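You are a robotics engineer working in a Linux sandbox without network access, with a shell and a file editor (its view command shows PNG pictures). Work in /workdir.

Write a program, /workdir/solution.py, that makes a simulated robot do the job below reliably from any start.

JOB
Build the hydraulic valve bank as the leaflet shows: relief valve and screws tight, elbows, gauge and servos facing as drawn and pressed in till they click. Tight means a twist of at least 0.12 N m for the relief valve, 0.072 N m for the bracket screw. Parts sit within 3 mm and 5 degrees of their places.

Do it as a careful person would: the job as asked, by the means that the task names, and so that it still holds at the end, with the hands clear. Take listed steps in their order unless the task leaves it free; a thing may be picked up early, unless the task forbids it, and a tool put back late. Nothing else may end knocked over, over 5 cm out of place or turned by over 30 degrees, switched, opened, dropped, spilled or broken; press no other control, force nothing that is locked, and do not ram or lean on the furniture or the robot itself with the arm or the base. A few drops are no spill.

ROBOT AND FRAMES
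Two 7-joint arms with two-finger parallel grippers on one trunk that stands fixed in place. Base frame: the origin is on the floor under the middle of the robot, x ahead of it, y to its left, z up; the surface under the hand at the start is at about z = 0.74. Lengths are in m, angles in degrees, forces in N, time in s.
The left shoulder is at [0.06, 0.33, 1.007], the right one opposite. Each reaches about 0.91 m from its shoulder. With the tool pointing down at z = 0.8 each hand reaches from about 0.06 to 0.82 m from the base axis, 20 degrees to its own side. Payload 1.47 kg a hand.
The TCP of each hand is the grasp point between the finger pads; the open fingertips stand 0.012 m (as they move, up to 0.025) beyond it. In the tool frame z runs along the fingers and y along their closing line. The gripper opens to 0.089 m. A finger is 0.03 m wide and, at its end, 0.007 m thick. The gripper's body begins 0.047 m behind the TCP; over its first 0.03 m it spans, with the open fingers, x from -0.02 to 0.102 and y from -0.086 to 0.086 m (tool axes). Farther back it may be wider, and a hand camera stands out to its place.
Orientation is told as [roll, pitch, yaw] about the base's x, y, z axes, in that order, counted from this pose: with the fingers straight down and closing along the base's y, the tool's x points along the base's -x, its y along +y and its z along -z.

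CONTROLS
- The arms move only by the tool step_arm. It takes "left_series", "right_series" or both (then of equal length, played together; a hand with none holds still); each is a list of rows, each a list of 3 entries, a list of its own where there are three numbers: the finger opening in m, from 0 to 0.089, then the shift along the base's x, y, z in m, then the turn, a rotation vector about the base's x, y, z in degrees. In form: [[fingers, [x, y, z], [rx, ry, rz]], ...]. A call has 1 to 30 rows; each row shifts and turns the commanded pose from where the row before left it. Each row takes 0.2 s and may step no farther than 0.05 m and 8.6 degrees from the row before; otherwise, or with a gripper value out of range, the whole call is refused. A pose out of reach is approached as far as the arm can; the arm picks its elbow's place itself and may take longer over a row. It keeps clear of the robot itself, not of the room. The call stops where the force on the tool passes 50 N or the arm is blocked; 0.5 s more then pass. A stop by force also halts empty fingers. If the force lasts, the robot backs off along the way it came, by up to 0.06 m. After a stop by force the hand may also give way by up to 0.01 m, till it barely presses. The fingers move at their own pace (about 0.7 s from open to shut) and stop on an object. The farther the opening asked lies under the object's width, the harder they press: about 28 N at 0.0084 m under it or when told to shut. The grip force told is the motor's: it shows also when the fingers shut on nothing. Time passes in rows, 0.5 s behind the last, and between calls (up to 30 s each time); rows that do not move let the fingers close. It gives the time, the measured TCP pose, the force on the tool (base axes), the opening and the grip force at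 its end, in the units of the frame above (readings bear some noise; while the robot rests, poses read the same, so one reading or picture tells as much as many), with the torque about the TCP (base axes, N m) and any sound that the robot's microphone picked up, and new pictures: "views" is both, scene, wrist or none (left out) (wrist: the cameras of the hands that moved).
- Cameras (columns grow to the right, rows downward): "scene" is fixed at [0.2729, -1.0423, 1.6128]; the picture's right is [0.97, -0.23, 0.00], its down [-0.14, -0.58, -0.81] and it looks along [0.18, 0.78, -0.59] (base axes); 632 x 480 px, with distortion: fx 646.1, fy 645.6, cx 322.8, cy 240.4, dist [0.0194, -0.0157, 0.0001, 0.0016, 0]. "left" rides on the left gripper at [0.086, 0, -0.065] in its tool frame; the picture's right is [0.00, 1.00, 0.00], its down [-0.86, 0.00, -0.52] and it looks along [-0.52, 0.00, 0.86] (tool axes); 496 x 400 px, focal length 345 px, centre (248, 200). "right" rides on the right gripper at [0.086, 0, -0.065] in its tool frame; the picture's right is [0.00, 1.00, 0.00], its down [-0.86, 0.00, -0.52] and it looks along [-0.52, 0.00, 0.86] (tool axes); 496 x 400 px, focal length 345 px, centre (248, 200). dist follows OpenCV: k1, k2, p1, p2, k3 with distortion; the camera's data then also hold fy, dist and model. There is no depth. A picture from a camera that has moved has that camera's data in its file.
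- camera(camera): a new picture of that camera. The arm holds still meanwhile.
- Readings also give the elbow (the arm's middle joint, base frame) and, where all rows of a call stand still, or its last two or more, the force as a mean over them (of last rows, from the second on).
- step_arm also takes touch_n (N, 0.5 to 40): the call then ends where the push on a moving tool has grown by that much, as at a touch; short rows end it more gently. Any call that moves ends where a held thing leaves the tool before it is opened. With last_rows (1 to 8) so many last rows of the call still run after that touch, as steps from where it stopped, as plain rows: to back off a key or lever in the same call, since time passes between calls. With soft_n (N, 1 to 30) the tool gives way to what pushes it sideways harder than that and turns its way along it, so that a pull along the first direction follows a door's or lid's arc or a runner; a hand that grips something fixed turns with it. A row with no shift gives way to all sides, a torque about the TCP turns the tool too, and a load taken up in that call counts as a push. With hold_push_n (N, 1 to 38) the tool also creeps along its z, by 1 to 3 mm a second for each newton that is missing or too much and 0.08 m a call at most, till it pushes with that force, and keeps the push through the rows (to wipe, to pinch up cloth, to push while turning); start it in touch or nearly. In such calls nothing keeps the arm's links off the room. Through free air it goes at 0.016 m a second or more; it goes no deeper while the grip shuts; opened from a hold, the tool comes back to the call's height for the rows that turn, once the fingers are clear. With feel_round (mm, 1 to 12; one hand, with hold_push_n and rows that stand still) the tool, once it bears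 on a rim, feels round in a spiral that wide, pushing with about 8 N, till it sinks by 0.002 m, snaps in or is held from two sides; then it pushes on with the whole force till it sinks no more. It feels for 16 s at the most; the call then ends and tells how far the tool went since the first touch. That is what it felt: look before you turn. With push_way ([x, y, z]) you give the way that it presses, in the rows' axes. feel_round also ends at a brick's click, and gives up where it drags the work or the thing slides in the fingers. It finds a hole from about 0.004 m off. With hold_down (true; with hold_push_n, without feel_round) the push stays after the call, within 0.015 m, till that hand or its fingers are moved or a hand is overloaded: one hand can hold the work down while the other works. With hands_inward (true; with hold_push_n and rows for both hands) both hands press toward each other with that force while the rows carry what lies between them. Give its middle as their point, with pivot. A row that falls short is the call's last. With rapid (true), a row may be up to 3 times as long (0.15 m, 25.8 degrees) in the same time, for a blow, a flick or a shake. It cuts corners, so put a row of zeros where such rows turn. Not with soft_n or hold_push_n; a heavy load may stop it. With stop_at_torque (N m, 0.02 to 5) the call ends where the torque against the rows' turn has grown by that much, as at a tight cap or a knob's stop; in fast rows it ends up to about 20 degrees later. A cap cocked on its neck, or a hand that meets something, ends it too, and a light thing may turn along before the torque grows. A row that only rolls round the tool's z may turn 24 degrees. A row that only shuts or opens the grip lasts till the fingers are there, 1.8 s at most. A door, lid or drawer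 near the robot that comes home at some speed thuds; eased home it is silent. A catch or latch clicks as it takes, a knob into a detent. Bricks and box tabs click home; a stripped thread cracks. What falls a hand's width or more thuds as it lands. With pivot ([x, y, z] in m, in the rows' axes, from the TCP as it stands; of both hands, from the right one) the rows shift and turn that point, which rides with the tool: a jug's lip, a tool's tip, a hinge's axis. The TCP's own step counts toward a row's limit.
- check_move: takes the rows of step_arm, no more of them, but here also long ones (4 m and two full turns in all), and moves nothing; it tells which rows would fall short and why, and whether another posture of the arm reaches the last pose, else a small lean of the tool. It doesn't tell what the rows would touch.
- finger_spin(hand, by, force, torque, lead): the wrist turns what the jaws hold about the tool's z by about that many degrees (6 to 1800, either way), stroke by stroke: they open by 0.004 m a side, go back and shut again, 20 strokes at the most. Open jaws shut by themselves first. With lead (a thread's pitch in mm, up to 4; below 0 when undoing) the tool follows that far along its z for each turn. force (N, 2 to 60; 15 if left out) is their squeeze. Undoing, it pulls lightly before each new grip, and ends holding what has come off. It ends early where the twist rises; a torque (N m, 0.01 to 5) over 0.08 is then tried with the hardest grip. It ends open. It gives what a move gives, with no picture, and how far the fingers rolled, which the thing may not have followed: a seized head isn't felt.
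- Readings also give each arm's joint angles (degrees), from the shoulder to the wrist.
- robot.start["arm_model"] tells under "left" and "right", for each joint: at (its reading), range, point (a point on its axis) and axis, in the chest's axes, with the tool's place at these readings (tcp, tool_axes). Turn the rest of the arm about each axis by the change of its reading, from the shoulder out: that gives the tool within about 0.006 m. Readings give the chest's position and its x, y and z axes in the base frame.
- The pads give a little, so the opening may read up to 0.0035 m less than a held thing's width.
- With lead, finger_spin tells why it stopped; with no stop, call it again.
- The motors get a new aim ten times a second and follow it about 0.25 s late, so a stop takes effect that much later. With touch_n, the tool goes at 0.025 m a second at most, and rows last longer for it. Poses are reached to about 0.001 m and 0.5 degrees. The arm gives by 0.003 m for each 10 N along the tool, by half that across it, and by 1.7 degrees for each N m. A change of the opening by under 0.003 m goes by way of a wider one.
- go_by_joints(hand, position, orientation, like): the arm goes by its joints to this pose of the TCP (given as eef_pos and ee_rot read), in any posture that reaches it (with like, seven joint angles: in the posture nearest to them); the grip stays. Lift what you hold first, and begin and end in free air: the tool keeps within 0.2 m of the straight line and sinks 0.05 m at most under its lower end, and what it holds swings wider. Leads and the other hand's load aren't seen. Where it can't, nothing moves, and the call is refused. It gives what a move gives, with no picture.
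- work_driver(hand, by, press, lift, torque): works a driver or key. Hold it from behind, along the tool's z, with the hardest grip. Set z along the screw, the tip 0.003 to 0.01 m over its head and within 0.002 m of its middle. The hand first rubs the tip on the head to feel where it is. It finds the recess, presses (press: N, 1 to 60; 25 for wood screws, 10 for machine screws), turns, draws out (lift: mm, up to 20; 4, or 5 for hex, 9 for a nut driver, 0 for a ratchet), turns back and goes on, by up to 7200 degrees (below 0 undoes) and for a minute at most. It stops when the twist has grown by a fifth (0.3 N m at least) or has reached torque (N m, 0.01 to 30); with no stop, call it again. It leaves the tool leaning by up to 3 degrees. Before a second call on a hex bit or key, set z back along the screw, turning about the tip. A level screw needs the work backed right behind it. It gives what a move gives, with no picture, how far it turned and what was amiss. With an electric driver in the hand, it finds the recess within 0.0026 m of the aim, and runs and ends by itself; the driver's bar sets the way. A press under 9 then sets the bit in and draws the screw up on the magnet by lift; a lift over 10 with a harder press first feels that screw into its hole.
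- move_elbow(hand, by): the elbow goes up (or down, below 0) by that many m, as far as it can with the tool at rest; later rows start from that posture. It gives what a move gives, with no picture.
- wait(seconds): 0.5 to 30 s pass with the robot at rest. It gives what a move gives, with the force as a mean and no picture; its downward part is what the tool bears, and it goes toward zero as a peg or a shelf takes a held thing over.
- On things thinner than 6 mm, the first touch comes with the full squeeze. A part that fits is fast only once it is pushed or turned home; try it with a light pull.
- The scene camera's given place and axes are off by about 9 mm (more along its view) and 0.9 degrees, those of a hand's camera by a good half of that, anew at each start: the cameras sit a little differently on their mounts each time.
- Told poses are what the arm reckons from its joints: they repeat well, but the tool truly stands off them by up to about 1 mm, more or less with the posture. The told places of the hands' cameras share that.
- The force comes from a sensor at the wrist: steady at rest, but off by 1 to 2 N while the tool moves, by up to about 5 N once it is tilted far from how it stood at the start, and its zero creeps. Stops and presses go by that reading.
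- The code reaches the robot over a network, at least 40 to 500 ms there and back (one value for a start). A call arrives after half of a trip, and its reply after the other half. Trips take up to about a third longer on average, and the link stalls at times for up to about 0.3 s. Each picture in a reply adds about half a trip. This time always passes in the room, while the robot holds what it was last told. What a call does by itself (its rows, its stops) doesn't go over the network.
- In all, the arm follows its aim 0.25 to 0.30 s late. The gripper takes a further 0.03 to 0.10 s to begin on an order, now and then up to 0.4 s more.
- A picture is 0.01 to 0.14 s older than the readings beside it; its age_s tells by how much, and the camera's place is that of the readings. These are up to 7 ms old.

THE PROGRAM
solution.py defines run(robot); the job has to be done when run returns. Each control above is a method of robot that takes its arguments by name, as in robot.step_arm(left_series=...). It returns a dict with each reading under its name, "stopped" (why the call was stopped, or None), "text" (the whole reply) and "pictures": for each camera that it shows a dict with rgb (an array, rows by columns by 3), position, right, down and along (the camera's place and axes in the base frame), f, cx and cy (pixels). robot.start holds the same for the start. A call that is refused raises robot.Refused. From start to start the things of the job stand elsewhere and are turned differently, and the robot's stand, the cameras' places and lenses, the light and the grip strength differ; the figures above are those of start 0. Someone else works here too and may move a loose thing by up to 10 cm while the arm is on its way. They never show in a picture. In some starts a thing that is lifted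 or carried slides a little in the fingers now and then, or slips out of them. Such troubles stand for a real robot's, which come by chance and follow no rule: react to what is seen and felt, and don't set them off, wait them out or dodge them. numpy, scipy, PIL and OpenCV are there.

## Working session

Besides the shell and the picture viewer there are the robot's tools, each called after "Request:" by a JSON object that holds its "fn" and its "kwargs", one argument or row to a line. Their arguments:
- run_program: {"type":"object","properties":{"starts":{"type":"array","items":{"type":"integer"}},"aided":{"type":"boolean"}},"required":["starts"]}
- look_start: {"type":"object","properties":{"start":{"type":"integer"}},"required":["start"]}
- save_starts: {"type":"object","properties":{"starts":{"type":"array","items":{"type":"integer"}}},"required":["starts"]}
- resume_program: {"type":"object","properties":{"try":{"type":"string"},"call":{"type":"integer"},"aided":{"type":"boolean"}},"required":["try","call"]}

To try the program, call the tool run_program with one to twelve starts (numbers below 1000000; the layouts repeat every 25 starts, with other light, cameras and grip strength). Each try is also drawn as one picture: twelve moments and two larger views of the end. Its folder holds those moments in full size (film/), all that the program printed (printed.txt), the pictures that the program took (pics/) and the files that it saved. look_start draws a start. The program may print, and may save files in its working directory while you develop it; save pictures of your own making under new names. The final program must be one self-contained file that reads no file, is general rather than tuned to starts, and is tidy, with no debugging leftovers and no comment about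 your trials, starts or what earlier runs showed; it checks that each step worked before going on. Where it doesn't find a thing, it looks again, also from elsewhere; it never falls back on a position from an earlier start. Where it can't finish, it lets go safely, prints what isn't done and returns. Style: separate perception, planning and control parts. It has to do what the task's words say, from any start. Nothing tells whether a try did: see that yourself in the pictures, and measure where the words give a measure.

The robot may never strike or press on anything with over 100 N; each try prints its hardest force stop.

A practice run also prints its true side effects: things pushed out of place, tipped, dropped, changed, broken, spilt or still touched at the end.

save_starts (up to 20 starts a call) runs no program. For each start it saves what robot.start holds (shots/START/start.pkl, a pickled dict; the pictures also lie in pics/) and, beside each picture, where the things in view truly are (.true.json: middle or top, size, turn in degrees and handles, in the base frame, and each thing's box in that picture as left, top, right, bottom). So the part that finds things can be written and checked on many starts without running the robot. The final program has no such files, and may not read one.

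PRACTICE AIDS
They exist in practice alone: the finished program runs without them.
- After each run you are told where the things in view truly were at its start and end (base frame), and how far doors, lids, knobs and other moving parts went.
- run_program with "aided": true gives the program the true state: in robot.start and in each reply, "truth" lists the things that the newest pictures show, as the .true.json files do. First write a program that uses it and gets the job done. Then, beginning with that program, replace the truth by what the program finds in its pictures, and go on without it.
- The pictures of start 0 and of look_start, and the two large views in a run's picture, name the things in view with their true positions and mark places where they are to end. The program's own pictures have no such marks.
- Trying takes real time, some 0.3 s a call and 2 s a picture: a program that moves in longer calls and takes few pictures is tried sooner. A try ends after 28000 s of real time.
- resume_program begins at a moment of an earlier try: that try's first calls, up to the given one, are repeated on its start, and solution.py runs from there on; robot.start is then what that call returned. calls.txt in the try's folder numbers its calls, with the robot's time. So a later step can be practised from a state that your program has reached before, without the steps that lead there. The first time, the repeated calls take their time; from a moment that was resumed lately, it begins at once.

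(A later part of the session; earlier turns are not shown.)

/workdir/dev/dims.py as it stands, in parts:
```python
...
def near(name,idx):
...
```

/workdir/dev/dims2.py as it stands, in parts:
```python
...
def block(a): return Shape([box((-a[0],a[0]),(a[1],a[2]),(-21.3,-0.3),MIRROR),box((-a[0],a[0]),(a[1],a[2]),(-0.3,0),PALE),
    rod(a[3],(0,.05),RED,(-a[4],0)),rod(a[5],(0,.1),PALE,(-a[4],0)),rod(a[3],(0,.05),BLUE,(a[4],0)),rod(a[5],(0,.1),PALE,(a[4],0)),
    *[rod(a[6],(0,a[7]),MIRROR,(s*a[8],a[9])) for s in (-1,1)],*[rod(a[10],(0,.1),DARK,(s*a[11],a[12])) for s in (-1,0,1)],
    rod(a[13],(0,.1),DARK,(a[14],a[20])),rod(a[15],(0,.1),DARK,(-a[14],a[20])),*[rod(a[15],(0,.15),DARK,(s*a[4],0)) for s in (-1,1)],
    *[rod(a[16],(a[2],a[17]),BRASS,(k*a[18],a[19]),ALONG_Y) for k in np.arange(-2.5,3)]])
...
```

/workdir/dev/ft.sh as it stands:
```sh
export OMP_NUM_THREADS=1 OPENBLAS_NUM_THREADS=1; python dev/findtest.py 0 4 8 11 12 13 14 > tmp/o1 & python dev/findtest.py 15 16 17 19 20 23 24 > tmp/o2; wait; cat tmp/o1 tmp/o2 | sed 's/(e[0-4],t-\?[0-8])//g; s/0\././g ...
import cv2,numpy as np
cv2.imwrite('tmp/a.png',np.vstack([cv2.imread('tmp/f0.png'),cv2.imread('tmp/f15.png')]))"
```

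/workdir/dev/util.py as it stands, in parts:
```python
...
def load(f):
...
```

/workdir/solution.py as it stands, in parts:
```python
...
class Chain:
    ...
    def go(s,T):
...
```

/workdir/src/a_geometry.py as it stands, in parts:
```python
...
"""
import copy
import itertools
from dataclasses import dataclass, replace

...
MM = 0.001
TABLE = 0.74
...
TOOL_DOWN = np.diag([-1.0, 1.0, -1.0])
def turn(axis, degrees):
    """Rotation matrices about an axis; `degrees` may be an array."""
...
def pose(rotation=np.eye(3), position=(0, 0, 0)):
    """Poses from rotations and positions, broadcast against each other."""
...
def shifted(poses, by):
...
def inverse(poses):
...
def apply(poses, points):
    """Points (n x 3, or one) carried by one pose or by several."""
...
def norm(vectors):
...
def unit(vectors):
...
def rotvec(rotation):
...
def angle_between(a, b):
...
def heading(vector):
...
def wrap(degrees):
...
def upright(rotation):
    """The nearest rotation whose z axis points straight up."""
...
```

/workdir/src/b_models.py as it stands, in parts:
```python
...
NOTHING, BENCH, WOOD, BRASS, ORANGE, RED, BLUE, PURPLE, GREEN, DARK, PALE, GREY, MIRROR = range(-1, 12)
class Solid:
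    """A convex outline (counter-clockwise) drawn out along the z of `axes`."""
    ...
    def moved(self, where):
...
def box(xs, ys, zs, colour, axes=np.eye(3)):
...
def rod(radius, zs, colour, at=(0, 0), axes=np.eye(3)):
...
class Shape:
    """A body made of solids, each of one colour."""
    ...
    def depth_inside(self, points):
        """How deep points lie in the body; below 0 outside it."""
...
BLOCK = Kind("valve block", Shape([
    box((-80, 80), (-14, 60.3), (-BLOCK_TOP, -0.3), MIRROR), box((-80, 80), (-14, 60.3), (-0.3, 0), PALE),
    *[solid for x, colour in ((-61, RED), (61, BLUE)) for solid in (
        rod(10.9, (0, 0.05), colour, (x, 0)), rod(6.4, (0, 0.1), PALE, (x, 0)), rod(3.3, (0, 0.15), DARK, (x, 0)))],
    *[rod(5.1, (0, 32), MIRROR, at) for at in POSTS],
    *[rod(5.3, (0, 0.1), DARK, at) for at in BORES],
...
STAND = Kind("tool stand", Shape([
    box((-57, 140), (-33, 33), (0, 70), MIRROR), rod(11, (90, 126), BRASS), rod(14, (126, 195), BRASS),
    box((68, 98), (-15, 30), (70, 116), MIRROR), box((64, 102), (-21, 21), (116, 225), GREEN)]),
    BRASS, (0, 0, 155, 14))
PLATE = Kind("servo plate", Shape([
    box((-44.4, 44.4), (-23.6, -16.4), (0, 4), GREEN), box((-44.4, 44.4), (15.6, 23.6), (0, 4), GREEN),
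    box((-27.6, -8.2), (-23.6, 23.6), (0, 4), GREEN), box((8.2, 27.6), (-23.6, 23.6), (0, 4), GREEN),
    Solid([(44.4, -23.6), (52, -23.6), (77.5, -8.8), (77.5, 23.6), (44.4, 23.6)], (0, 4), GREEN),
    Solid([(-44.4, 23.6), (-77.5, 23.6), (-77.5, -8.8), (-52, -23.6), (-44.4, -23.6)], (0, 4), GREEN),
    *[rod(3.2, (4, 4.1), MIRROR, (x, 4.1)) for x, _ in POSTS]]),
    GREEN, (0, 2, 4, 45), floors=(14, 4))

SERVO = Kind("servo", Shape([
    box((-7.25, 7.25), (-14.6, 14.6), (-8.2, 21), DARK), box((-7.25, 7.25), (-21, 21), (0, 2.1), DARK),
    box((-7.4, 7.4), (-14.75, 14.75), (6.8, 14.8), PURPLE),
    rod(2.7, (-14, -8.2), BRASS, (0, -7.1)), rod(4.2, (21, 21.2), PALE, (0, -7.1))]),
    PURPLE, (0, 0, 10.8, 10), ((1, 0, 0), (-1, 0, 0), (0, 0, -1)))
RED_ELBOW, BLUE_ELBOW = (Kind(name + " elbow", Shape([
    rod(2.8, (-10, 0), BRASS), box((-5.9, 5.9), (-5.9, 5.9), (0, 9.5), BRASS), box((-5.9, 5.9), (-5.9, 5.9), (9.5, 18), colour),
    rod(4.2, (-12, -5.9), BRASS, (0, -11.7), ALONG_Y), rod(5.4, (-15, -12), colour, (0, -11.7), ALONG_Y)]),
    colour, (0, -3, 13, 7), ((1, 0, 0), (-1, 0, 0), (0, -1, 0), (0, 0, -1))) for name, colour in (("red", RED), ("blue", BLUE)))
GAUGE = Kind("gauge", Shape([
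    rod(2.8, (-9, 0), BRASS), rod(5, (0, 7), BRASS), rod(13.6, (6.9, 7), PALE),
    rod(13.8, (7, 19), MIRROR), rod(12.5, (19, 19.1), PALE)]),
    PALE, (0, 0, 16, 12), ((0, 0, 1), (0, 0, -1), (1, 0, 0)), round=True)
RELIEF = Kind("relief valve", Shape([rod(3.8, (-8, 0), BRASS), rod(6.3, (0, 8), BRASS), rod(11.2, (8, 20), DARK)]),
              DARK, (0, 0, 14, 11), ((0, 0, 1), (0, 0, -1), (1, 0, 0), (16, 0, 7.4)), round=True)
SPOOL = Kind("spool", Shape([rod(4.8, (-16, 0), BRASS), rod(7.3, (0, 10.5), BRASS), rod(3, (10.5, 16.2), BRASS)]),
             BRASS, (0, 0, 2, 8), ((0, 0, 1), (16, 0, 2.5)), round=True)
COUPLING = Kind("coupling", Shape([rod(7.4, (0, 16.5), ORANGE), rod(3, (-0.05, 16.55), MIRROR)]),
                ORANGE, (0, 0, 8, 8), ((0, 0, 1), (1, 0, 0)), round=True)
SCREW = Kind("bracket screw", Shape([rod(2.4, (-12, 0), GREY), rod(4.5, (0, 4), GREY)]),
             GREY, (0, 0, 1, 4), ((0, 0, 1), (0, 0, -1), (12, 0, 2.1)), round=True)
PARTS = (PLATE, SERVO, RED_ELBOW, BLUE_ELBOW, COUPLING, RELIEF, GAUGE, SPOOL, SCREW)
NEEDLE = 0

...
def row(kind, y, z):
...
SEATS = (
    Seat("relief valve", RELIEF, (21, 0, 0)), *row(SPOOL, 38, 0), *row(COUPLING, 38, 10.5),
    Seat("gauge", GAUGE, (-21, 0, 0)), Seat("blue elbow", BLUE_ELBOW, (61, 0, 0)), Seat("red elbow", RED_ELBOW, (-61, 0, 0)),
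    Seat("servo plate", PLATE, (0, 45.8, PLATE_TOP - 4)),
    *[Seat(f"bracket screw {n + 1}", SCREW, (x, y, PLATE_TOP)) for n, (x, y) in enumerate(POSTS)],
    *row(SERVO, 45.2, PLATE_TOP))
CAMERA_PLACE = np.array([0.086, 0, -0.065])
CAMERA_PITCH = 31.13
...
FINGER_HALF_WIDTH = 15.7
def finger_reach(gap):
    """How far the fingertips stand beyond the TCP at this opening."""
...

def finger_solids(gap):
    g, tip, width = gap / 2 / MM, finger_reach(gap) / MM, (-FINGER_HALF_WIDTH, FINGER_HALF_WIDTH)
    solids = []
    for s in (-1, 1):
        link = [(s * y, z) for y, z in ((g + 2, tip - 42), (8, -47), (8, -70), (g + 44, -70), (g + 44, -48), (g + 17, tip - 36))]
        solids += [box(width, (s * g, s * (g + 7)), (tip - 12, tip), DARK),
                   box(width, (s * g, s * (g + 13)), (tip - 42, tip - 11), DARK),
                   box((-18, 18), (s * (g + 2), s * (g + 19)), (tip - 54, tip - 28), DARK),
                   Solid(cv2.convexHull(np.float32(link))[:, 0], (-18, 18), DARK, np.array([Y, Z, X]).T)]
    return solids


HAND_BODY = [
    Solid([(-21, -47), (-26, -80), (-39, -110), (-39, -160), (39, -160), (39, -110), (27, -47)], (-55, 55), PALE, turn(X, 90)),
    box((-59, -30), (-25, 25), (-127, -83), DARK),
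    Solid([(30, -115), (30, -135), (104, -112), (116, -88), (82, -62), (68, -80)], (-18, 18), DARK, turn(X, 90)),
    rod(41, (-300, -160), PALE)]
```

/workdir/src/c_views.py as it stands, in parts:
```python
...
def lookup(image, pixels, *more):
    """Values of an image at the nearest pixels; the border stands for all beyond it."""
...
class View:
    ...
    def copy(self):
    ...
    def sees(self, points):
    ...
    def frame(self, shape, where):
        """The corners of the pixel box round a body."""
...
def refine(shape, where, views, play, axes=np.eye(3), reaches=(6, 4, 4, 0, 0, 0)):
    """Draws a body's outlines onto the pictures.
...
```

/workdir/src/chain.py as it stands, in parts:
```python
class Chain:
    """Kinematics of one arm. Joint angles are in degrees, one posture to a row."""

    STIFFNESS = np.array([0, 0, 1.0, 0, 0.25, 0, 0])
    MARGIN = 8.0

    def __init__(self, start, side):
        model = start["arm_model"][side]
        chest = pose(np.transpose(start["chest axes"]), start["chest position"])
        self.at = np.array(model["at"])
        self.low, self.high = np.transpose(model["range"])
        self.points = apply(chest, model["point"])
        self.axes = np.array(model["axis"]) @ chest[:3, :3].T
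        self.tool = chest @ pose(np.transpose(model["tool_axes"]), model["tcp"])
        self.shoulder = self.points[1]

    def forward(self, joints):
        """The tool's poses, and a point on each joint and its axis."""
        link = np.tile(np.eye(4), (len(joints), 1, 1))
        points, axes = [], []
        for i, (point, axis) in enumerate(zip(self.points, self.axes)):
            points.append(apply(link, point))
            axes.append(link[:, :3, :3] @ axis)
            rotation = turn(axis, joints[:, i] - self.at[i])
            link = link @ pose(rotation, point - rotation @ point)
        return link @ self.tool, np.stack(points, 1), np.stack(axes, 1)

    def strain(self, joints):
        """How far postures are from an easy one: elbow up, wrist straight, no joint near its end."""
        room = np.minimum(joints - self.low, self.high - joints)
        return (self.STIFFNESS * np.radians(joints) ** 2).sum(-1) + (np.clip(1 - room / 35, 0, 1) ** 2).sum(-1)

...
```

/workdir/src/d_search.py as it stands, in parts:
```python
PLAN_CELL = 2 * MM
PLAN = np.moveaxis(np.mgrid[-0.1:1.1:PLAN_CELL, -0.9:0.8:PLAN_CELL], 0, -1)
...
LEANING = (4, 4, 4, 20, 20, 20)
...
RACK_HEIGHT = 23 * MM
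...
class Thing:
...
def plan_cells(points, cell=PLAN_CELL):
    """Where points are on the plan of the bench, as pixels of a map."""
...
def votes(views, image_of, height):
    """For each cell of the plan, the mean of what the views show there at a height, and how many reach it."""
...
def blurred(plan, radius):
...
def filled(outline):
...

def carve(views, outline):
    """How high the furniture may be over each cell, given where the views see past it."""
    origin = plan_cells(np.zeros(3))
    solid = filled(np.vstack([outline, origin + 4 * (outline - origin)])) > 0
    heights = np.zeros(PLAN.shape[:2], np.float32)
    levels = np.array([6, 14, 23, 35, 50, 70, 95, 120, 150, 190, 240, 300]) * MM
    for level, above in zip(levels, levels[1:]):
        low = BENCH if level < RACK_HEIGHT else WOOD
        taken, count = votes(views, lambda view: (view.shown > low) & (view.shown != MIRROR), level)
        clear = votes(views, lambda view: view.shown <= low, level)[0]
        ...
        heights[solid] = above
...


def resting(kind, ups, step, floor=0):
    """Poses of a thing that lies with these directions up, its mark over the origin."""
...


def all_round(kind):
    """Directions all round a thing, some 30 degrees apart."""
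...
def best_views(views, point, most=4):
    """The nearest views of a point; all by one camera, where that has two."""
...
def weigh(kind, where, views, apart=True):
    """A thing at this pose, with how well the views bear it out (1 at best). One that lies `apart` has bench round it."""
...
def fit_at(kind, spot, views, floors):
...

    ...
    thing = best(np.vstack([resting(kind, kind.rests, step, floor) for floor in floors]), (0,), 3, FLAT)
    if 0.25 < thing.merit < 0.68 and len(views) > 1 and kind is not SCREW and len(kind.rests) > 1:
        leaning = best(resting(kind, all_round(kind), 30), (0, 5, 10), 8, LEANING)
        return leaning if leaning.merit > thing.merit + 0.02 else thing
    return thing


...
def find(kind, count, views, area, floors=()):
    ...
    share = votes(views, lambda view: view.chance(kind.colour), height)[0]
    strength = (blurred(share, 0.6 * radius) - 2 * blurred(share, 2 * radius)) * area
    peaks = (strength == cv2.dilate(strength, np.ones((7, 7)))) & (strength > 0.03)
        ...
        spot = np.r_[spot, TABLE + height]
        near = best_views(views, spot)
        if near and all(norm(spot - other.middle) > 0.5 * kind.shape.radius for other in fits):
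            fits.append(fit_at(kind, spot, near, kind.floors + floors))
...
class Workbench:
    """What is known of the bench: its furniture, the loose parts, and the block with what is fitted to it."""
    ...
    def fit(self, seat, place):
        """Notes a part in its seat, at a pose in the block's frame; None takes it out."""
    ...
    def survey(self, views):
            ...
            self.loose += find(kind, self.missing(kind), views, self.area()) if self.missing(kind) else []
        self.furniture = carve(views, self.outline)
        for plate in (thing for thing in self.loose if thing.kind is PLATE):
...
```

View /workdir/tmp/a.png

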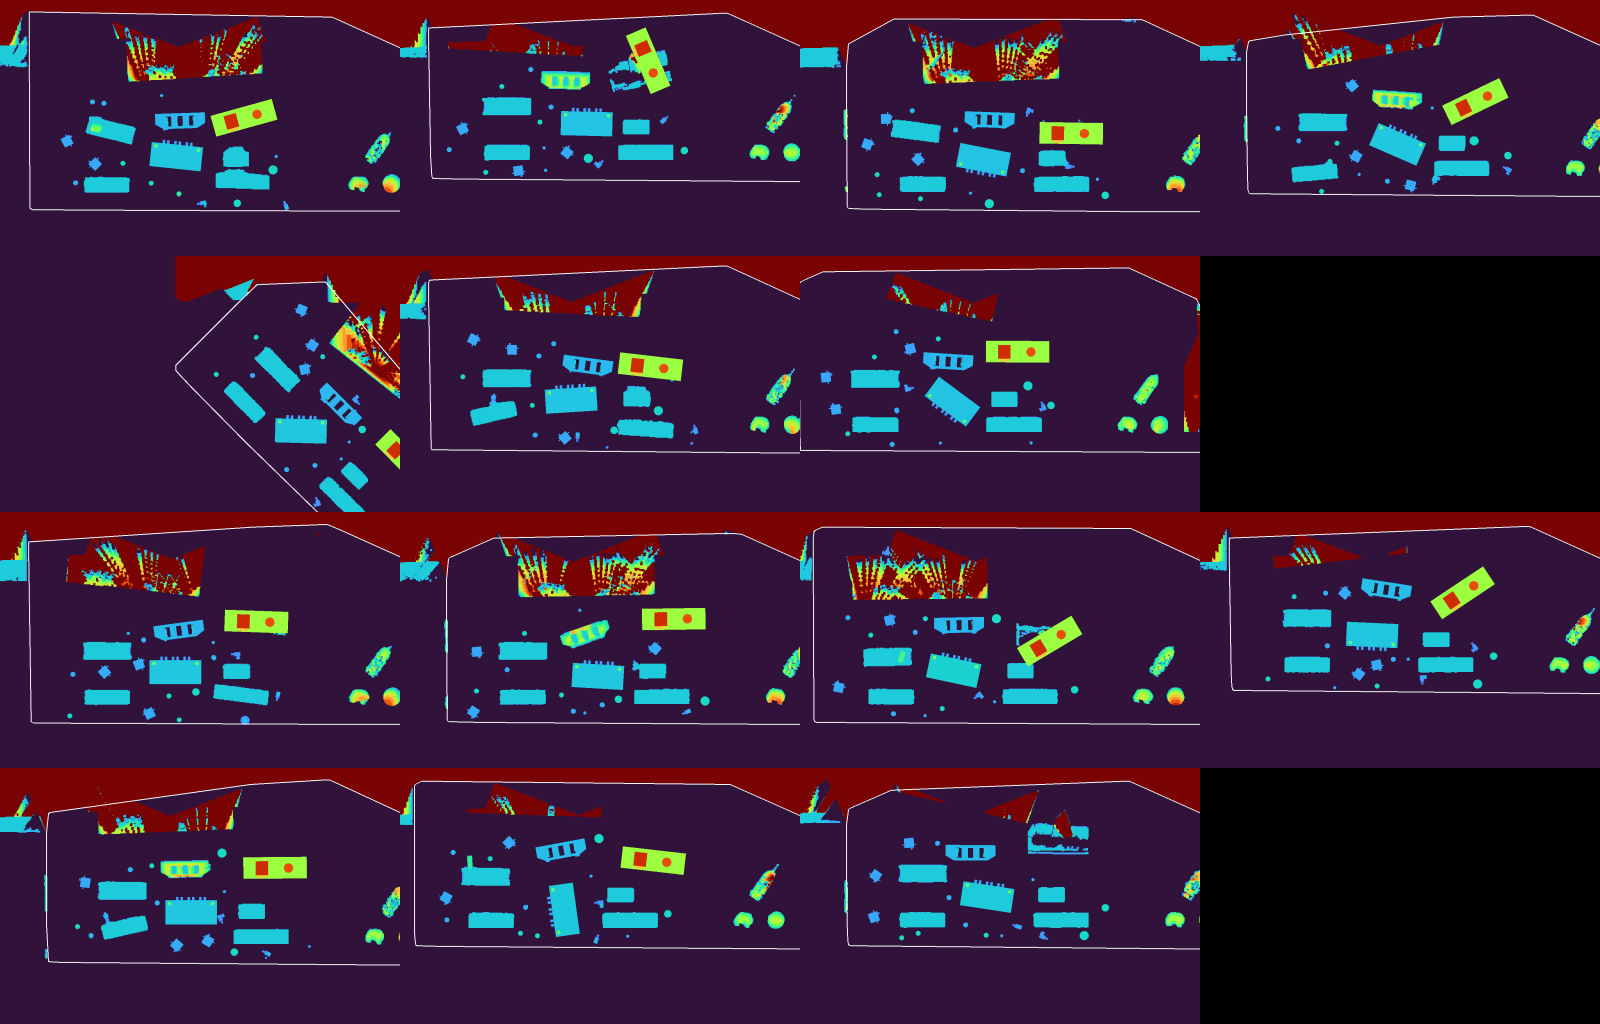

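```bash
cd /workdir; python - <<'E'
s=open('src/d_search.py').read()
a=s.index('def carve('); b=s.index('def resting(')
s=s[:a]+'''def furniture_heights(views, outline, unknown):
    """How high racks, the leaflet and other things stand over each cell. Small ones count as `unknown` high."""
    def footprint(colours, height):
        taken = votes(views, lambda view: np.isin(view.shown, colours), height)[0]
        clear = votes(views, lambda view: view.shown == BENCH, height)[0]
        return cv2.morphologyEx(np.uint8(taken > 2.5 * clear + 0.05) & on_bench, cv2.MORPH_OPEN, np.ones((3, 3)))

    origin = plan_cells(np.zeros(3))
    on_bench = cv2.erode(filled(np.vstack([outline, origin + 4 * (outline - origin)])), np.ones((7, 7)))
    heights = np.float32(RACK_HEIGHT * (footprint([WOOD], 12 * MM) | footprint([WOOD], 20 * MM)))
    foreign = cv2.morphologyEx(footprint(range(BRASS, GREY), 6 * MM), cv2.MORPH_OPEN, np.ones((5, 5)))
    for contour in cv2.findContours(foreign, cv2.RETR_EXTERNAL, cv2.CHAIN_APPROX_SIMPLE)[0]:
        corners = PLAN[tuple(cv2.approxPolyDP(cv2.convexHull(contour), 2, True)[:, 0, ::-1].T)]
        sides = np.roll(corners, -1, 0) - corners
        inward = unit(sides[:, ::-1] * [1, -1])
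        front = np.argmax(norm(sides) * (inward * unit(corners)).sum(1))
        if norm(sides[front]) > 0.15:
            behind = filled(plan_cells(np.vstack([corners, corners + 0.3 * inward[front]])))
            heights = np.maximum(heights, behind * np.clip((PLAN - corners[front]) @ inward[front] * 2.2 + 0.015, 0, 0.33))
        else:
            heights = np.maximum(heights, filled(contour[:, 0]) * unknown)
    return np.float32(heights)


'''+s[b:]
s=s.replace("self.furniture = carve(views, self.outline)","self.furniture = furniture_heights(views, self.outline, 0.06 if self.stand else 0.23)")
s=s.replace('''    if 0.25 < thing.merit < 0.68 and len(views) > 1 and kind is not SCREW and len(kind.rests) > 1:
        leaning = best(resting(kind, all_round(kind), 30), (0, 5, 10), 8, LEANING)
        return leaning if leaning.merit > thing.merit + 0.02 else thing
    return thing
''','''    if len(views) < 2 or len(kind.rests) < 2 or kind is SCREW or thing.merit < 0.15:
        return thing
    leaning = weigh(kind, refine(kind.shape, thing.pose, views, LEANING), views)
    if leaning.merit < 0.68:
        leaning = max(leaning, best(resting(kind, all_round(kind), 30), (0, 5, 10), 8, LEANING), key=merit_of)
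    return leaning if leaning.merit > thing.merit + 0.03 else thing
''')
s=s.replace("(blurred(share, 0.6 * radius) - 2 * blurred(share, 2 * radius)) * area","(blurred(share, 0.6 * radius) - 1.5 * blurred(share, radius + 12 * MM) * (kind is not PLATE)) * area")
s=s.replace("near = best_views(views, spot)\n","near = [view for view in views if view.sees(spot)] if kind is STAND else best_views(views, spot)\n")
s=s.replace("norm(spot - other.middle) > 0.5 * kind.shape.radius","norm(spot - other.middle) > 8 * MM")
open('src/d_search.py','w').write(s)
s=open('src/b_models.py').read()
s=s.replace("NEEDLE = 0","NEEDLE = -138").replace("GREEN, (0, 2, 4, 45)","GREEN, (0, 3, 4, 40)")
a=s.index('def finger_solids'); 
s=s[:a]+'''def finger_solids(gap):
    """Tip, shank, knuckle and links of each finger."""
    g, tip, width = gap / 2 / MM, finger_reach(gap) / MM, (-FINGER_HALF_WIDTH, FINGER_HALF_WIDTH)
    solids = []
    for s in (-1, 1):
        link = [(s * y, z) for y, z in ((g + 2, tip - 42), (8, -47), (8, -70), (g + 44, -70), (g + 44, -48), (g + 17, tip - 36))]
        solids += [box(width, (s * g, s * (g + 7)), (tip - 12, tip), DARK),
                   box(width, (s * g, s * (g + 13)), (tip - 42, tip - 11), DARK),
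                   box((-18, 18), (s * (g + 2), s * (g + 19)), (tip - 54, tip - 30), DARK),
                   Solid(cv2.convexHull(np.float32(link))[:, 0], (-16, 16), DARK, np.array([Y, Z, X]).T)]
    return solids


HAND_BODY = Shape([
    Solid([(-21, -47), (-26, -80), (-39, -110), (-39, -160), (39, -160), (39, -110), (27, -47)], (-55, 55), PALE, turn(X, 90)),
    box((-59, -30), (-25, 25), (-127, -83), DARK),
    Solid([(30, -115), (30, -135), (104, -112), (116, -88), (82, -62), (68, -80)], (-18, 18), DARK, turn(X, 90)),
    rod(41, (-290, -160), PALE)])
'''
open('src/b_models.py','w').write(s)
s=open('src/a_geometry.py').read()
s=s.replace("import copy\n","import copy\nimport functools\n")
open('src/a_geometry.py','w').write(s)
E
rm src/chain.py
cat > src/e_planning.py <<'E'

# ======================================================================================
# Planning
# ======================================================================================

class Mishap(Exception):
    """A step did not work, and has to be tried anew."""


@dataclass(eq=False)
class Fitting:
    """How a kind of part is held and fitted. Lengths are in mm, heights count from its seat."""
    grips: tuple        # each: the middle between the pads, the closing axis, the width
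    depth: float        # it begins to enter at this height,
    let_go: tuple       # and may be let go between these two
    last_grip: tuple = ()  # for pressing or tightening: axis, width, height of the fingertips
    faces: bool = False    # it has to face one way
    twist: float = 0.0     # N m to tighten with
    lead: float = 0.0

    @property
    def clicks(self):
        return bool(self.last_grip) and not self.twist


ELBOW_FITTING = Fitting((((0, -4.55, 11.7), Y, 20.9), ((0, -4.55, 14), Y, 20.9), ((0, 0, 12), X, 11.8)), 10, (0, 5.5),
                        (X, 11.8, 5), faces=True)
FITTINGS = {
    RELIEF: Fitting((((0, 0, 14.5), Y, 22.4),), 8, (3.3, 4.8), (Y, 22.4, 8.5), twist=0.14, lead=1.0),
    SPOOL: Fitting((((0, 0, 6), Y, 14.6),), 16, (0, 10)),
    COUPLING: Fitting((((0, 0, 9), Y, 14.8), ((0, 0, 12), Y, 14.8)), 5.7, (0, 2)),
    GAUGE: Fitting((((0, 0, 13), Y, 27.6),), 9, (0, 5), (Y, 27.6, 7), faces=True),
    RED_ELBOW: ELBOW_FITTING,
    BLUE_ELBOW: ELBOW_FITTING,
    PLATE: Fitting((((0, 0, 2), Y, 47.2),), 4.5, (0, 0), faces=True),
    SCREW: Fitting((((0, 0, 2), Y, 9),), 12, (5, 8), (Y, 9, 0.9), twist=0.085, lead=0.8),
    SERVO: Fitting((((0, 0, 12.5), Y, 29.4), ((0, 0, 16), Y, 29.4), ((0, 0, 14), X, 14.7)), 8.2, (0, 3),
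                   (Y, 29.4, 2.6), faces=True)}
PLAY = 7 * MM
STEEPEST = 67
# Where a part may sit on the pads: across the finger, and how far behind its tip.
PAD_PLACES = ((0, 7), (0, 5), (0, 3.5), (8, 6), (-8, 6), (11, 4.5), (-11, 4.5), (-12.5, 4), (-13, 3))


@dataclass(eq=False)
class Hold:
    """A way to hold a part: the tool's pose in the part's frame, and the width between the pads."""
    tool: np.ndarray
    width: float
    cost: float = 0.0


def hold_at(middle, axis, width, slant, across, behind):
    """The hold that comes at a part `slant` degrees off its top."""
    forward = turn(axis, slant) @ -Z
    rotation = np.transpose([np.cross(axis, forward), axis, forward])
    place = np.multiply(middle, MM) - rotation @ [across * MM, 0, finger_reach(width * MM) - behind * MM]
    return Hold(pose(rotation, place), width * MM, 8 / min(FINGER_HALF_WIDTH - abs(across), behind) + abs(across) / 15)


@functools.cache
def holds_for(kind):
    """All the holds in which nothing but the pads meets a part."""
    holds, skin = [], kind.shape.skin(max(1.5 * MM, kind.shape.radius / 16))
    slants = [0] + [s * a for a in (10, 20, 25, 30, 40, 50, 65, 90, 115, 130, 150) for s in (-1, 1)] + [180]
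    for middle, axis, width in FITTINGS[kind].grips:
        hand = Shape(finger_solids(width * MM + 2 * MM) + HAND_BODY.solids[:1])
        for side, slant, place in itertools.product((1,) if kind.round else (1, -1), slants, PAD_PLACES):
            hold = hold_at(middle, side * axis, width, slant, *place)
            points = apply(inverse(hold.tool), skin)
            if hand.depth_inside(points[abs(points[:, 1]) > hold.width / 2 + 0.5 * MM]).max(initial=-1) < -0.5 * MM:
                holds.append(hold)
    return holds


@functools.cache
def hand_points(width):
    """Points on the fingers as they open from a width, and points on the rest of the hand."""
    solids = finger_solids(width + PLAY)
    fingers = np.vstack([Shape(solids[0:2] + solids[4:6]).skin(4 * MM), Shape(finger_solids(width)[::4]).skin(4 * MM)])
    return fingers, np.vstack([Shape(solids[2:4] + solids[6:8]).skin(10 * MM), HAND_BODY.skin(12 * MM)])


def turned_about(kind, where):
    """The poses in which a part takes up the same room."""
    if not kind.round:
        return where[None]
    level = heading(where[2, :3]) if abs(where[2, 2]) < 0.98 else 0
    return where @ pose(turn(Z, level + np.arange(0, 360, 15)))


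class Chain:
    """Kinematics of one arm. Joint angles are in degrees, one posture to a row."""

    STIFFNESS = np.array([0, 0, 1.0, 0, 0.15, 0, 0])

    def __init__(self, start, side):
        model = start["arm_model"][side]
        chest = pose(np.transpose(start["chest axes"]), start["chest position"])
        self.at = np.array(model["at"])
        self.low, self.high = np.transpose(model["range"]) + np.array([[8, 8, 8, 36, 8, 8, 8], [-8] * 7])
        self.points = apply(chest, model["point"])
        self.axes = np.array(model["axis"]) @ chest[:3, :3].T
        self.tool = chest @ pose(np.transpose(model["tool_axes"]), model["tcp"])
        self.shoulder = self.points[1]

    def forward(self, joints):
        """The tool's poses, and a point on each joint and its axis."""
        link = np.tile(np.eye(4), (len(joints), 1, 1))
        points, axes = [], []
        for i, (point, axis) in enumerate(zip(self.points, self.axes)):
            points.append(apply(link, point))
            axes.append(link[:, :3, :3] @ axis)
            rotation = turn(axis, joints[:, i] - self.at[i])
            link = link @ pose(rotation, point - rotation @ point)
        return link @ self.tool, np.stack(points, 1), np.stack(axes, 1)

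    def forearm(self, joints):
        """Middles of balls that cover the arm from the elbow to the wrist."""
        _, points, axes = self.forward(joints)
        along = points[:, 3, None] + np.linspace(0, 1, 8)[:, None] * (points[:, 5] - points[:, 3])[:, None]
        return np.concatenate([along, points[:, 5, None] + [[-0.035], [0.035]] * axes[:, 5, None]], 1)

    def strain(self, joints):
        """How far postures are from an easy one: elbow up, wrist straight, no joint near its end."""
        room = np.minimum(joints - self.low, self.high - joints)
        return (self.STIFFNESS * np.radians(joints) ** 2).sum(-1) + 1.5 * (np.clip(1 - room / 25, 0, 1) ** 2).sum(-1)

    def follow(self, goals, joints, rounds=16, spin=False):
        """Postures near `joints` that reach the goals, and which of them do. With `spin` the last joint may wrap round."""
        joints = np.array(joints, float)
        for i in range(rounds + 1):
            tool, points, axes = self.forward(joints)
            twist = rotvec(goals[..., :3, :3] @ np.swapaxes(tool[:, :3, :3], 1, 2))
            error = np.hstack([goals[..., :3, 3] - tool[:, :3, 3], 0.2 * twist])
            if i == rounds:
                return joints, (norm(error) < MM) & (abs(joints[:, 6]) <= self.high[6])
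            motion = np.concatenate([np.cross(axes, tool[:, None, :3, 3] - points), 0.2 * axes], 2)
            jacobian = np.swapaxes(motion, 1, 2)
            inverse_jacobian = motion @ np.linalg.inv(jacobian @ motion + 1e-4 * np.eye(6))
            crowding = np.clip(1 - (joints - self.low) / 25, 0, 1) - np.clip(1 - (self.high - joints) / 25, 0, 1)
            ease = (crowding - self.STIFFNESS * np.radians(joints)) * 0.3 * (spin and i < rounds - 5)
            step = ease + (inverse_jacobian @ (error[..., None] - jacobian @ ease[..., None]))[..., 0]
            joints += np.degrees(step * np.minimum(1, 0.6 / np.maximum(abs(step[:, :6]).max(1, keepdims=True), 1e-9)))
            joints[:, :6] = np.clip(joints[:, :6], self.low[:6], self.high[:6])
            joints[:, 6] = wrap(joints[:, 6]) if spin else joints[:, 6]

    def postures(self, goals):
        """Several postures for each goal, and their strain; it is endless for those that fall short."""
        wrists = ((0, 60), (0, -30), (80, 60), (-80, 60), (150, 40), (-150, 40))
        seeds = np.tile([[0.0, 20, 0, 90, roll, bend, 0] for roll, bend in wrists], (len(goals), 1))
        goals = goals.repeat(len(wrists), 0)
        seeds[:, 0] = heading(apply(goals, -0.25 * Z) - self.shoulder)
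        tool, _, axes = self.forward(seeds)
        off = np.swapaxes(tool[:, :3, :3], 1, 2) @ goals[:, :3, :3]
        roll = np.arctan2(off[:, 1, 0] - off[:, 0, 1], off[:, 0, 0] + off[:, 1, 1])
        seeds[:, 6] = np.degrees(roll) * np.sign((axes[:, 6] * tool[:, :3, 2]).sum(1))
        joints, reached = self.follow(goals, seeds, 20, spin=True)
        return joints.reshape(-1, len(wrists), 7), np.where(reached, self.strain(joints), np.inf).reshape(-1, len(wrists))


class Obstacles:
    """The heights over the bench, widened by several margins."""

    MARGINS = (1, 3, 6, 9, 14)
    TIGHTNESS = np.array([np.inf, 2.5, 0.7, 0])
    LINK_RADIUS = 48

    def __init__(self, heights):
        cv2.circle(heights, np.int32(plan_cells(np.zeros(3), MM)).tolist(), 140, 1.2, -1)
        self.for_links = cv2.dilate(heights, np.ones((2 * self.LINK_RADIUS - 9,) * 2))
        layers = []
        for step in np.diff((0,) + self.MARGINS):
            layers.append(cv2.dilate(layers[-1] if layers else heights, cv2.getStructuringElement(cv2.MORPH_ELLIPSE, (2 * step + 1,) * 2)))
        self.for_fingers, self.for_body = np.dstack(layers[:3]), np.dstack(layers[2:])

    @staticmethod
    def room(layers, points, above):
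        """How many of the margins each set of points keeps."""
        return (points[..., 2:] - above > lookup(layers, plan_cells(points, MM))).all(-2).sum(-1)

    def tightness(self, tools, width, above=0.0):
        """What it costs to have the hand at these poses; it is endless where the hand doesn't fit."""
        fingers, body = map(np.float32, hand_points(width))
        rooms = np.zeros(len(tools), int)
        tips = box((-15.7, 15.7), (-width / 2 / MM - 9, width / 2 / MM + 9), (0, finger_reach(width) / MM), DARK).corners
        hopeful = np.flatnonzero(apply(tools, tips)[..., 2].min(1) > TABLE)
        for batch in np.array_split(hopeful, 1 + len(hopeful) // 200):
            rooms[batch] = self.room(self.for_fingers, apply(np.float32(tools[batch]), fingers), 0.8 * MM + above)
            batch = batch[rooms[batch] > 0]
            rooms[batch] = np.minimum(rooms[batch], self.room(self.for_body, apply(np.float32(tools[batch]), body), 4 * MM + above))
        return self.TIGHTNESS[rooms]

    def clear_of(self, balls):
        return (balls[..., 2] - self.LINK_RADIUS * MM > lookup(self.for_links, plan_cells(balls, MM))).all(-1)

    def in_sight(self, eyes, point):
        """Which eyes have a point in plain view."""
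        line = point + np.linspace(0.25, 1, 30)[:, None] * (eyes - point)[:, None]
        return self.room(self.for_fingers, line, 0) > 0


@dataclass(eq=False)
class Stance:
    """A pose of the tool, and a posture of one arm that reaches it."""
    side: str
    tool: np.ndarray
    joints: np.ndarray


def camera_at(eye, bearing, pitch):
    """The tool's pose with its camera at `eye`, looking `pitch` degrees off straight down toward a bearing."""
    rotation = turn(Z, bearing + 180) @ turn(Y, CAMERA_PITCH + pitch) @ TOOL_DOWN
    return pose(rotation, eye - rotation @ CAMERA_PLACE)


class Planner:
    """Chooses hands, holds and ways for the bench as it stands, without the thing that is being moved."""

    def __init__(self, bench, chains, moved=None):
        self.bench, self.chains = bench, chains
        self.obstacles = Obstacles(bench.heights(moved))

    def reach(self, side, tools):
        """The strain of reaching each pose with the forearm clear, and the posture for it."""
        chain = self.chains[side]
        alike = np.round(np.c_[tools[:, :3, [0, 2]].reshape(-1, 6) * 20, tools[:, :3, 3] * 60])
        _, first, group = np.unique(alike, axis=0, return_index=True, return_inverse=True)
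        joints, strain = chain.postures(tools[first])
        strain[~self.obstacles.clear_of(chain.forearm(joints.reshape(-1, 7))).reshape(strain.shape)] = np.inf
        return strain.min(1)[group], joints[np.arange(len(first)), strain.argmin(1)][group]

    def stance(self, side, tool):
        strain, joints = self.reach(side, tool[None])
        if np.isinf(strain[0]):
            raise Mishap("a pose is out of reach")
        return Stance(side, tool, joints[0])

    def costs(self, places, holds, sides, rises=(0,), wanted=True):
        """For each hand, what it costs to hold a part in each of some places in each way; and how high it can be let go."""
        tools = places[:, None] @ np.array([hold.tool for hold in holds])
        widths = np.array([hold.width for hold in holds])
        slant = angle_between(tools[..., :3, 2], -Z)
        open_ = (slant < STEEPEST) & (abs(tools[..., 2, 1]) < 0.72) & wanted
        costs, heights = np.full(slant.shape, np.inf), np.zeros(slant.shape)
        for width, rise in itertools.product(np.unique(widths), rises):
            chosen = open_ & (widths == width) & np.isinf(costs)
            heights[chosen] = rise
            costs[chosen] = self.obstacles.tightness(shifted(tools[chosen], rise * Z), width) + (rise - rises[0]) / (3 * MM)
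        costs += 2 * (slant / 60) ** 2 + 6 * tools[..., 2, 1] ** 2
        by_side, fits = {side: costs.copy() for side in sides}, np.isfinite(costs)
        for side in sides if fits.any() else ():
            by_side[side][fits] += self.reach(side, tools[fits])[0]
        return by_side, heights

    def seat_poses(self, seat):
        """The poses that a part may have in its seat."""
        where = pose(upright(self.bench.block.pose[:3, :3]), apply(self.bench.block.pose, np.multiply(seat.place, MM)))
        return where[None] if FITTINGS[seat.kind].faces else turned_about(seat.kind, where)

    def seat_costs(self, seat, holds, sides):
        """As `costs`, for the seat; a round part that has to face one way is taken as held from each side in turn."""
        low, high = FITTINGS[seat.kind].let_go
        places = turned_about(seat.kind, self.seat_poses(seat)[0]) if len(holds) > 1 else self.seat_poses(seat)
        return self.costs(places, holds, sides, np.linspace(low, high, 1 + int((high - low) / 1.3)) * MM)

    def free_spots(self, near):
        """Places on the bench with room to put a part down, the handiest first."""
        taken = self.obstacles.for_fingers[::2, ::2, 0] > TABLE + MM
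        room = cv2.distanceTransform(np.uint8(~taken) & filled(self.bench.outline), cv2.DIST_L2, 5) * PLAN_CELL
        worth = np.where(room > 0.03, np.minimum(room, 0.06) * 8 - norm(PLAN - near[:2]) - 1.5 * np.clip(PLAN[..., 0] - 0.6, 0, 1), -9)
        for _ in range(10):
            if worth.max() > -9:
                spot = PLAN[np.unravel_index(worth.argmax(), worth.shape)]
                worth[norm(PLAN - spot) < 0.09] = -9
                yield np.r_[spot, 0]

    def halfway(self, thing, seat, holds, taking):
        """Where to put a part down so that it can be fitted from there: the cost, hand, hold and pose.

        `taking` tells for each hand what it costs to have the part in each of `holds`.
        """
        kind, later = thing.kind, holds_for(thing.kind)
        fitting = {side: costs.min(0) for side, costs in self.seat_costs(seat, later, self.chains)[0].items()}
        rests = [(1, 0, 0) if up[0] and kind.round else up for up in kind.rests[:3]] if kind is not PLATE else kind.rests
        best, good = (np.inf,), 0
        for spot in self.free_spots((thing.middle + self.bench.block.middle) / 2):
            places = shifted(resting(kind, rests, 30, kind.floors[-1]), spot)
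            turns = np.array([turned_about(kind, where) for where in places])
            shape = turns.shape[:2] + (-1,)
            puts = self.costs(turns.reshape(-1, 4, 4), holds, taking, wanted=np.isfinite(np.min(list(taking.values()), 0)))[0]
            takes = self.costs(turns.reshape(-1, 4, 4), later, self.chains, wanted=np.isfinite(np.min(list(fitting.values()), 0)))[0]
            onward = np.min([(takes[side] + fitting[side]).reshape(shape).min((1, 2)) for side in takes], 0)
            for side in taking:
                costs = (puts[side] + taking[side]).reshape(shape) + np.minimum(onward, 40)[:, None, None]
                place, variant, hold = np.unravel_index(costs.argmin(), costs.shape)
                best = min(best, (costs.min(), side, hold, turns[place, variant]), key=lambda choice: choice[0])
            good += best[0] < 40
            if good == 3:
                break
        return best

    def grasp(self, thing, seat, handy=None):
        """How to pick a part up: the stance and the hold. The hand that is `handy` is preferred."""
        holds, places = holds_for(thing.kind), turned_about(thing.kind, thing.pose)
        if FITTINGS[thing.kind].faces and thing.kind.round:
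            places = thing.pose @ pose(turn(Z, np.arange(0, 360, 15)))
        taking = self.costs(places, holds, self.chains)[0]
        fitting = self.seat_costs(seat, holds, self.chains)[0]
        totals = {}
        for side in taking:
            taking[side] += [hold.cost + 0.5 * (side != handy) for hold in holds]
            totals[side] = taking[side] + (fitting[side] if FITTINGS[thing.kind].faces else fitting[side].min(0))
        side = min(totals, key=lambda name: totals[name].min())
        variant, hold = np.unravel_index(totals[side].argmin(), totals[side].shape)
        cost = totals[side].min()
        if cost > 13:
            staged = self.halfway(thing, seat, holds, {name: costs.min(0) for name, costs in taking.items()})
            if staged[0] < cost + 3:
                cost, side, hold, _ = staged
                variant = taking[side][:, hold].argmin()
        if np.isinf(cost):
            raise Mishap(f"there is no way to take hold of the {thing.kind.name}")
        tool = places[variant] @ holds[hold].tool
        self.note = (cost, totals[side][variant, hold], taking[side][variant, hold]) #DBG
        return self.stance(side, tool), replace(holds[hold], tool=inverse(thing.pose) @ tool), np.isfinite(totals[side][variant, hold])

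    def seating(self, side, seat, hold):
        """The pose in its seat for a held part and the height at which to let it go, or None."""
        costs, rises = self.seat_costs(seat, [hold], [side])
        best = costs[side].argmin()
        return (self.seat_poses(seat)[best], rises[best, 0]) if np.isfinite(costs[side].min()) else None

    def laying(self, side, thing, seat, hold):
        """The pose on the bench for a held part."""
        best = self.halfway(thing, seat, [hold], {side: np.zeros(1)})
        if np.isinf(best[0]):
            raise Mishap(f"there is no room to put the {thing.kind.name} down")
        return best[3]

    def last_grip(self, thing, handy):
        """The stance in which to press a part in or tighten it from straight above."""
        fitting = FITTINGS[thing.kind]
        axis, width, tips = fitting.last_grip
        holds = [hold_at((0, 0, tips + 1), side * axis, width, 0, 0, 1) for side in (1, -1)]
        tools = (turned_about(thing.kind, thing.pose)[:, None] @ np.array([hold.tool for hold in holds])).reshape(-1, 4, 4)
        costs = self.obstacles.tightness(tools, width * MM, -0.5 * MM)
        if fitting.twist:
            swept = [self.obstacles.tightness(tools @ pose(turn(Z, a)), width * MM, -0.5 * MM) for a in range(-135, 136, 15)]
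            costs += np.minimum(swept, 8).mean(0)
        totals = {side: costs + self.reach(side, tools)[0] + 0.5 * (side != handy) for side in self.chains}
        side = min(totals, key=lambda name: totals[name].min())
        if np.isinf(totals[side].min()):
            raise Mishap(f"the {thing.kind.name} can't be reached from above")
        return self.stance(side, tools[totals[side].argmin()])

    def viewpoint(self, point, distance, now, earlier=()):
        """A stance from which to see a point, from another side than the earlier views. `now` has each free arm's posture."""
        bearings, pitches = np.meshgrid(np.arange(0, 360, 30), (-CAMERA_PITCH, -15, 0, 25))
        ways = turn(Z, bearings.ravel()) @ turn(Y, -pitches.ravel()) @ -Z
        eyes = np.vstack([point - ways * distance, point - ways * (distance + 0.07)])
        tools = camera_at(eyes, np.tile(bearings.ravel(), 2), np.tile(pitches.ravel(), 2))
        costs = self.obstacles.tightness(tools, 60 * MM, 10 * MM) + 20 * (norm(eyes - point) - distance)
        costs += 8 * ~self.obstacles.in_sight(eyes, point) + angle_between(eyes - point, Z) / 60
        for view in earlier:
            costs += np.clip(40 - angle_between(eyes - point, view.eye - point), 0, 40) / 6
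        choices = []
        for order, (side, posture) in enumerate(now.items()):
            strain, joints = self.reach(side, tools)
            totals = costs + strain + abs(joints - posture).max(1) / 120 + 3 * order
            choices.append((totals.min(), Stance(side, tools[totals.argmin()], joints[totals.argmin()])))
        cost, stance = min(choices, key=lambda choice: choice[0])
        if np.isinf(cost):
            raise Mishap("a place can't be looked at")
        return stance

    def routes(self, start, goal, width, load):
        """Ways from one stance to another, the lowest first: a pose to rise to, and postures to pass.

        `load` has points on the held part, in the tool's frame.
        """
        chain = self.chains[start.side]
        ends, postures = np.array([start.tool, goal.tool]), np.array([start.joints, goal.joints])
        inward = unit((chain.shoulder - ends[:, :3, 3]) * [1, 1, 0])

        def is_clear(joints, margin):
            tools = chain.forward(joints)[0]
            return (self.obstacles.tightness(tools, width, margin).max() < 3 - margin / (3 * MM)
                    and self.obstacles.clear_of(chain.forearm(joints)).all()
                    and self.obstacles.room(self.obstacles.for_body, apply(tools, load), margin).min() > 0)

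        for level, drawn_in in itertools.product(TABLE + np.array([0, 0.09, 0.12, 0.16, 0.21, 0.27, 0.33, 0.4]), (0, 0.4)):
            rises = np.clip(level - ends[:, 2, 3], 0, None)[:, None]
            vias = shifted(ends, rises * (Z + drawn_in * inward))
            joints, reached = chain.follow(vias, postures)
            reached |= rises[:, 0] == 0
            steps = 3 + int(abs(joints[1] - joints[0]) @ [0.7, 0.7, 0.5, 0.5, 0.25, 0.25, 0.12])
            path = np.linspace(*joints, steps)
            slants = np.linspace(postures, joints, 8)[1:].reshape(-1, 7)
            if reached.all() and is_clear(path, 8 * MM) and (not drawn_in or is_clear(slants, 0)):
                yield vias[0], self.legs(chain, path)

    def legs(self, chain, path):
        """Postures on a path between which the tool keeps near the straight line."""
        places = chain.forward(path)[0][:, :3, 3]
        bulge = norm(places - np.linspace(places[0], places[-1], len(path))).max()
        if len(path) < 5 or (bulge < 0.08 and places[:, 2].min() > places[[0, -1], 2].min() - 0.02):
            return [path[-1]]
        return self.legs(chain, path[:len(path) // 2 + 1]) + self.legs(chain, path[len(path) // 2:])
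E
cat > dev/plantest.py <<'E'
exec(open('dev/lab.py').read())
KINDS={k.name:k for k in PARTS+(BLOCK,STAND)}
def bench_of(s):
    D=pickle.load(open(f'tmp/found{s}.pkl','rb')); W=Workbench(); W.outline=D['outline']; W.furniture=D['furniture']
    for n,p in D['things']:
        t=Thing(KINDS[n],p,0.8)
        if t.kind is BLOCK: W.block=t
        elif t.kind is STAND: W.stand=t
        else: W.loose.append(t)
    st=pickle.load(open(f'shots/{s%25}/start.pkl','rb'))
    return W,{h:Chain(st,h) for h in ('left','right')}
if __name__=='__main__':
  for s in [int(a) for a in sys.argv[1:]]:
    W,C=bench_of(s); out=[]; side=None; T0=time.time()
    for seat in SEATS:
        c=[t for t in W.loose if t.kind is seat.kind]
        if not c: out.append(seat.name+' MISSING'); continue
        t=min(c,key=lambda t:norm(t.middle-W.block.middle)); t0=time.time(); txt=seat.name[:3]+seat.name[-1]
        try:
            for n in range(4):
                P=Planner(W,C,t); st,hold,direct=P.grasp(t,seat,side); side=st.side
                txt+=f" {side[0]}{angle_between(st.tool[:3,2],-Z):.0f}c{P.note[0]:.0f}"
                r=P.seating(side,seat,hold) if direct else None
                if r: txt+=f"^{r[1]*1000:.0f}" if r[1]>FITTINGS[seat.kind].let_go[0]*MM+1e-4 else ''; break
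                t.pose=P.laying(side,t,seat,hold); txt+=f">({t.middle[0]:.2f},{t.middle[1]:.2f})"
            if FITTINGS[seat.kind].last_grip:
                txt+=' F'+P.last_grip(Thing(seat.kind,P.seat_poses(seat)[0]),side).side[0]
        except Mishap as e: txt+=' !!'+str(e)
        W.loose.remove(t); W.fit(seat,pose(position=np.multiply(seat.place,MM)))
        out.append(txt+(f" [{time.time()-t0:.0f}s]" if time.time()-t0>6 else ''))
    print(s,f"{time.time()-T0:.0f}s",' | '.join(out),flush=True)
E
bash dev/ft.sh | cut -c1-230; python dev/plantest.py 8
```

```text
0 15s blo:.93/.43 sta:.57 pla:.65 ser:.82,.78,.72 elb:.75(e6,t0) elb:.68 cou:.85,.84,.81 val:.78 gau:.96,n2 spo:.85,.84,.75 scr:.55,.54
4 18s blo:.94/.48 sta:.60 pla:.65 ser:.80,.78,.78 elb:.70 elb:.71 cou:.87,.85,.74 val:.87 gau:.98,n-5 spo:.88,.81,.81 scr:.74,.68
8 15s blo:.93/.41 sta:.59/.33 pla:.74 ser:.83,.82,.79 elb:.70/.32 elb:.68 cou:.85,.82,.81 val:.90 gau:.95,n3 spo:.91,.89,.86 scr:.65,.61
11 15s blo:.94/.62 sta:.76 pla:.50 ser:.87,.80,.74 elb:.73 elb:.67 cou:.80,.79,.78 val:.85 gau:.99,n-1 spo:.85,.84,.70 scr:.71,.68
12 13s blo:.93/.30 sta:.71 pla:.76 ser:.85,.85,.81 elb:.74 elb:.69 cou:.85,.85,.79 val:.81 gau:.98,n1 spo:.88,.87,.86/.32 scr:.60,.58/.47
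13 16s blo:.93/.54 sta:.50 pla:.71 ser:.83,.77,.76 elb:.70 elb:.72(e5,t0) cou:.80,.78,.78 val:.72 gau:.96,n-0 spo:.83,.68,.58 scr:.70,.70
14 19s blo:.93/.63 sta:.67/.32 pla:.61 ser:.83,.82,.82 elb:.74 elb:.70 cou:.84,.83,.78 val:.81 gau:.98,n1 spo:.88,.84,.84 scr:.76,.74
15 17s blo:.95/.52 sta:.60 pla:.44 ser:.83,.83,.81 elb:.71 elb:.63 cou:.83,.79,.79 val:.87 gau:.75,nodial spo:.90,.86,.82 scr:.67,.66
16 15s blo:.93/.39 sta:.78/.39 pla:.80 ser:.85,.82,.79/.32 elb:.64(e8,t-6) elb:.74(e6,t0)/.64 cou:.80,.80,.76 val:.84 gau:.98,n-2 spo:.90,.89,.87 scr:.62,.59
17 15s blo:.92/.53 sta:.55/.36 pla:.65 ser:.83,.81,.67 elb:.69 elb:.58(e573,t-0) cou:.84,.83,.78 val:.90 gau:.99,n-1 spo:.87,.87,.86 scr:.60,.53
19 16s blo:.93/.45 sta:.75 pla:.49 ser:.83,.82,.79 elb:.73 elb:.70 cou:.81,.81,.79 val:.87 gau:.98,n-0/.32 spo:.84,.82,.82 scr:.76,.60
20 15s blo:.88/.49 sta:.76 pla:.71 ser:.83,.82,.81 elb:.73 elb:.68 cou:.85,.83,.83 val:.83 gau:.99,n-1 spo:.85,.85,.82 scr:.65,.65
23 19s blo:.93/.47 sta:.43 pla:.77 ser:.87,.85,.84/.34 elb:.72 elb:.75 cou:.85,.81,.79/.30 val:.86 gau:.99,n-4 spo:.88,.87,.87 scr:.68,.65/.51
24 19s blo:.93/.45 sta:!MISSING/.42 pla:!MISSING/.34 ser:.81,.80,.79 elb:.68 elb:.68(e7,t-10) cou:.79,.77,.74 val:.81 gau:.93,n2 spo:.85,.82,.80 scr:.69!MISSING
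8 59s rele r0c2 Fr | spo1 r0c2^1 | spo2 l0c3^1 | spo3 l0c3^1 | cou1 l0c2 | cou2 l0c2 | cou3 l0c2 | gaue l2c2 Fl | bluw r0c45>(0.46,-0.13) r0c42>(0.45,-0.44) r0c42>(0.45,-0.44) r0c42>(0.45,-0.44) Fr [18s] | redw !!there is no way to take hold of the red elbow | sere r0c1 | bra1 r0c2 Fr | bra2 r0c2 Fr | ser1 r0c6>(0.46,0.04) r65c6^2 Fr | ser2 l0c8>(0.56,0.23) l65c9^2 Fl | ser3 l0c8>(0.57,0.27) l60c9^3 Fl
```

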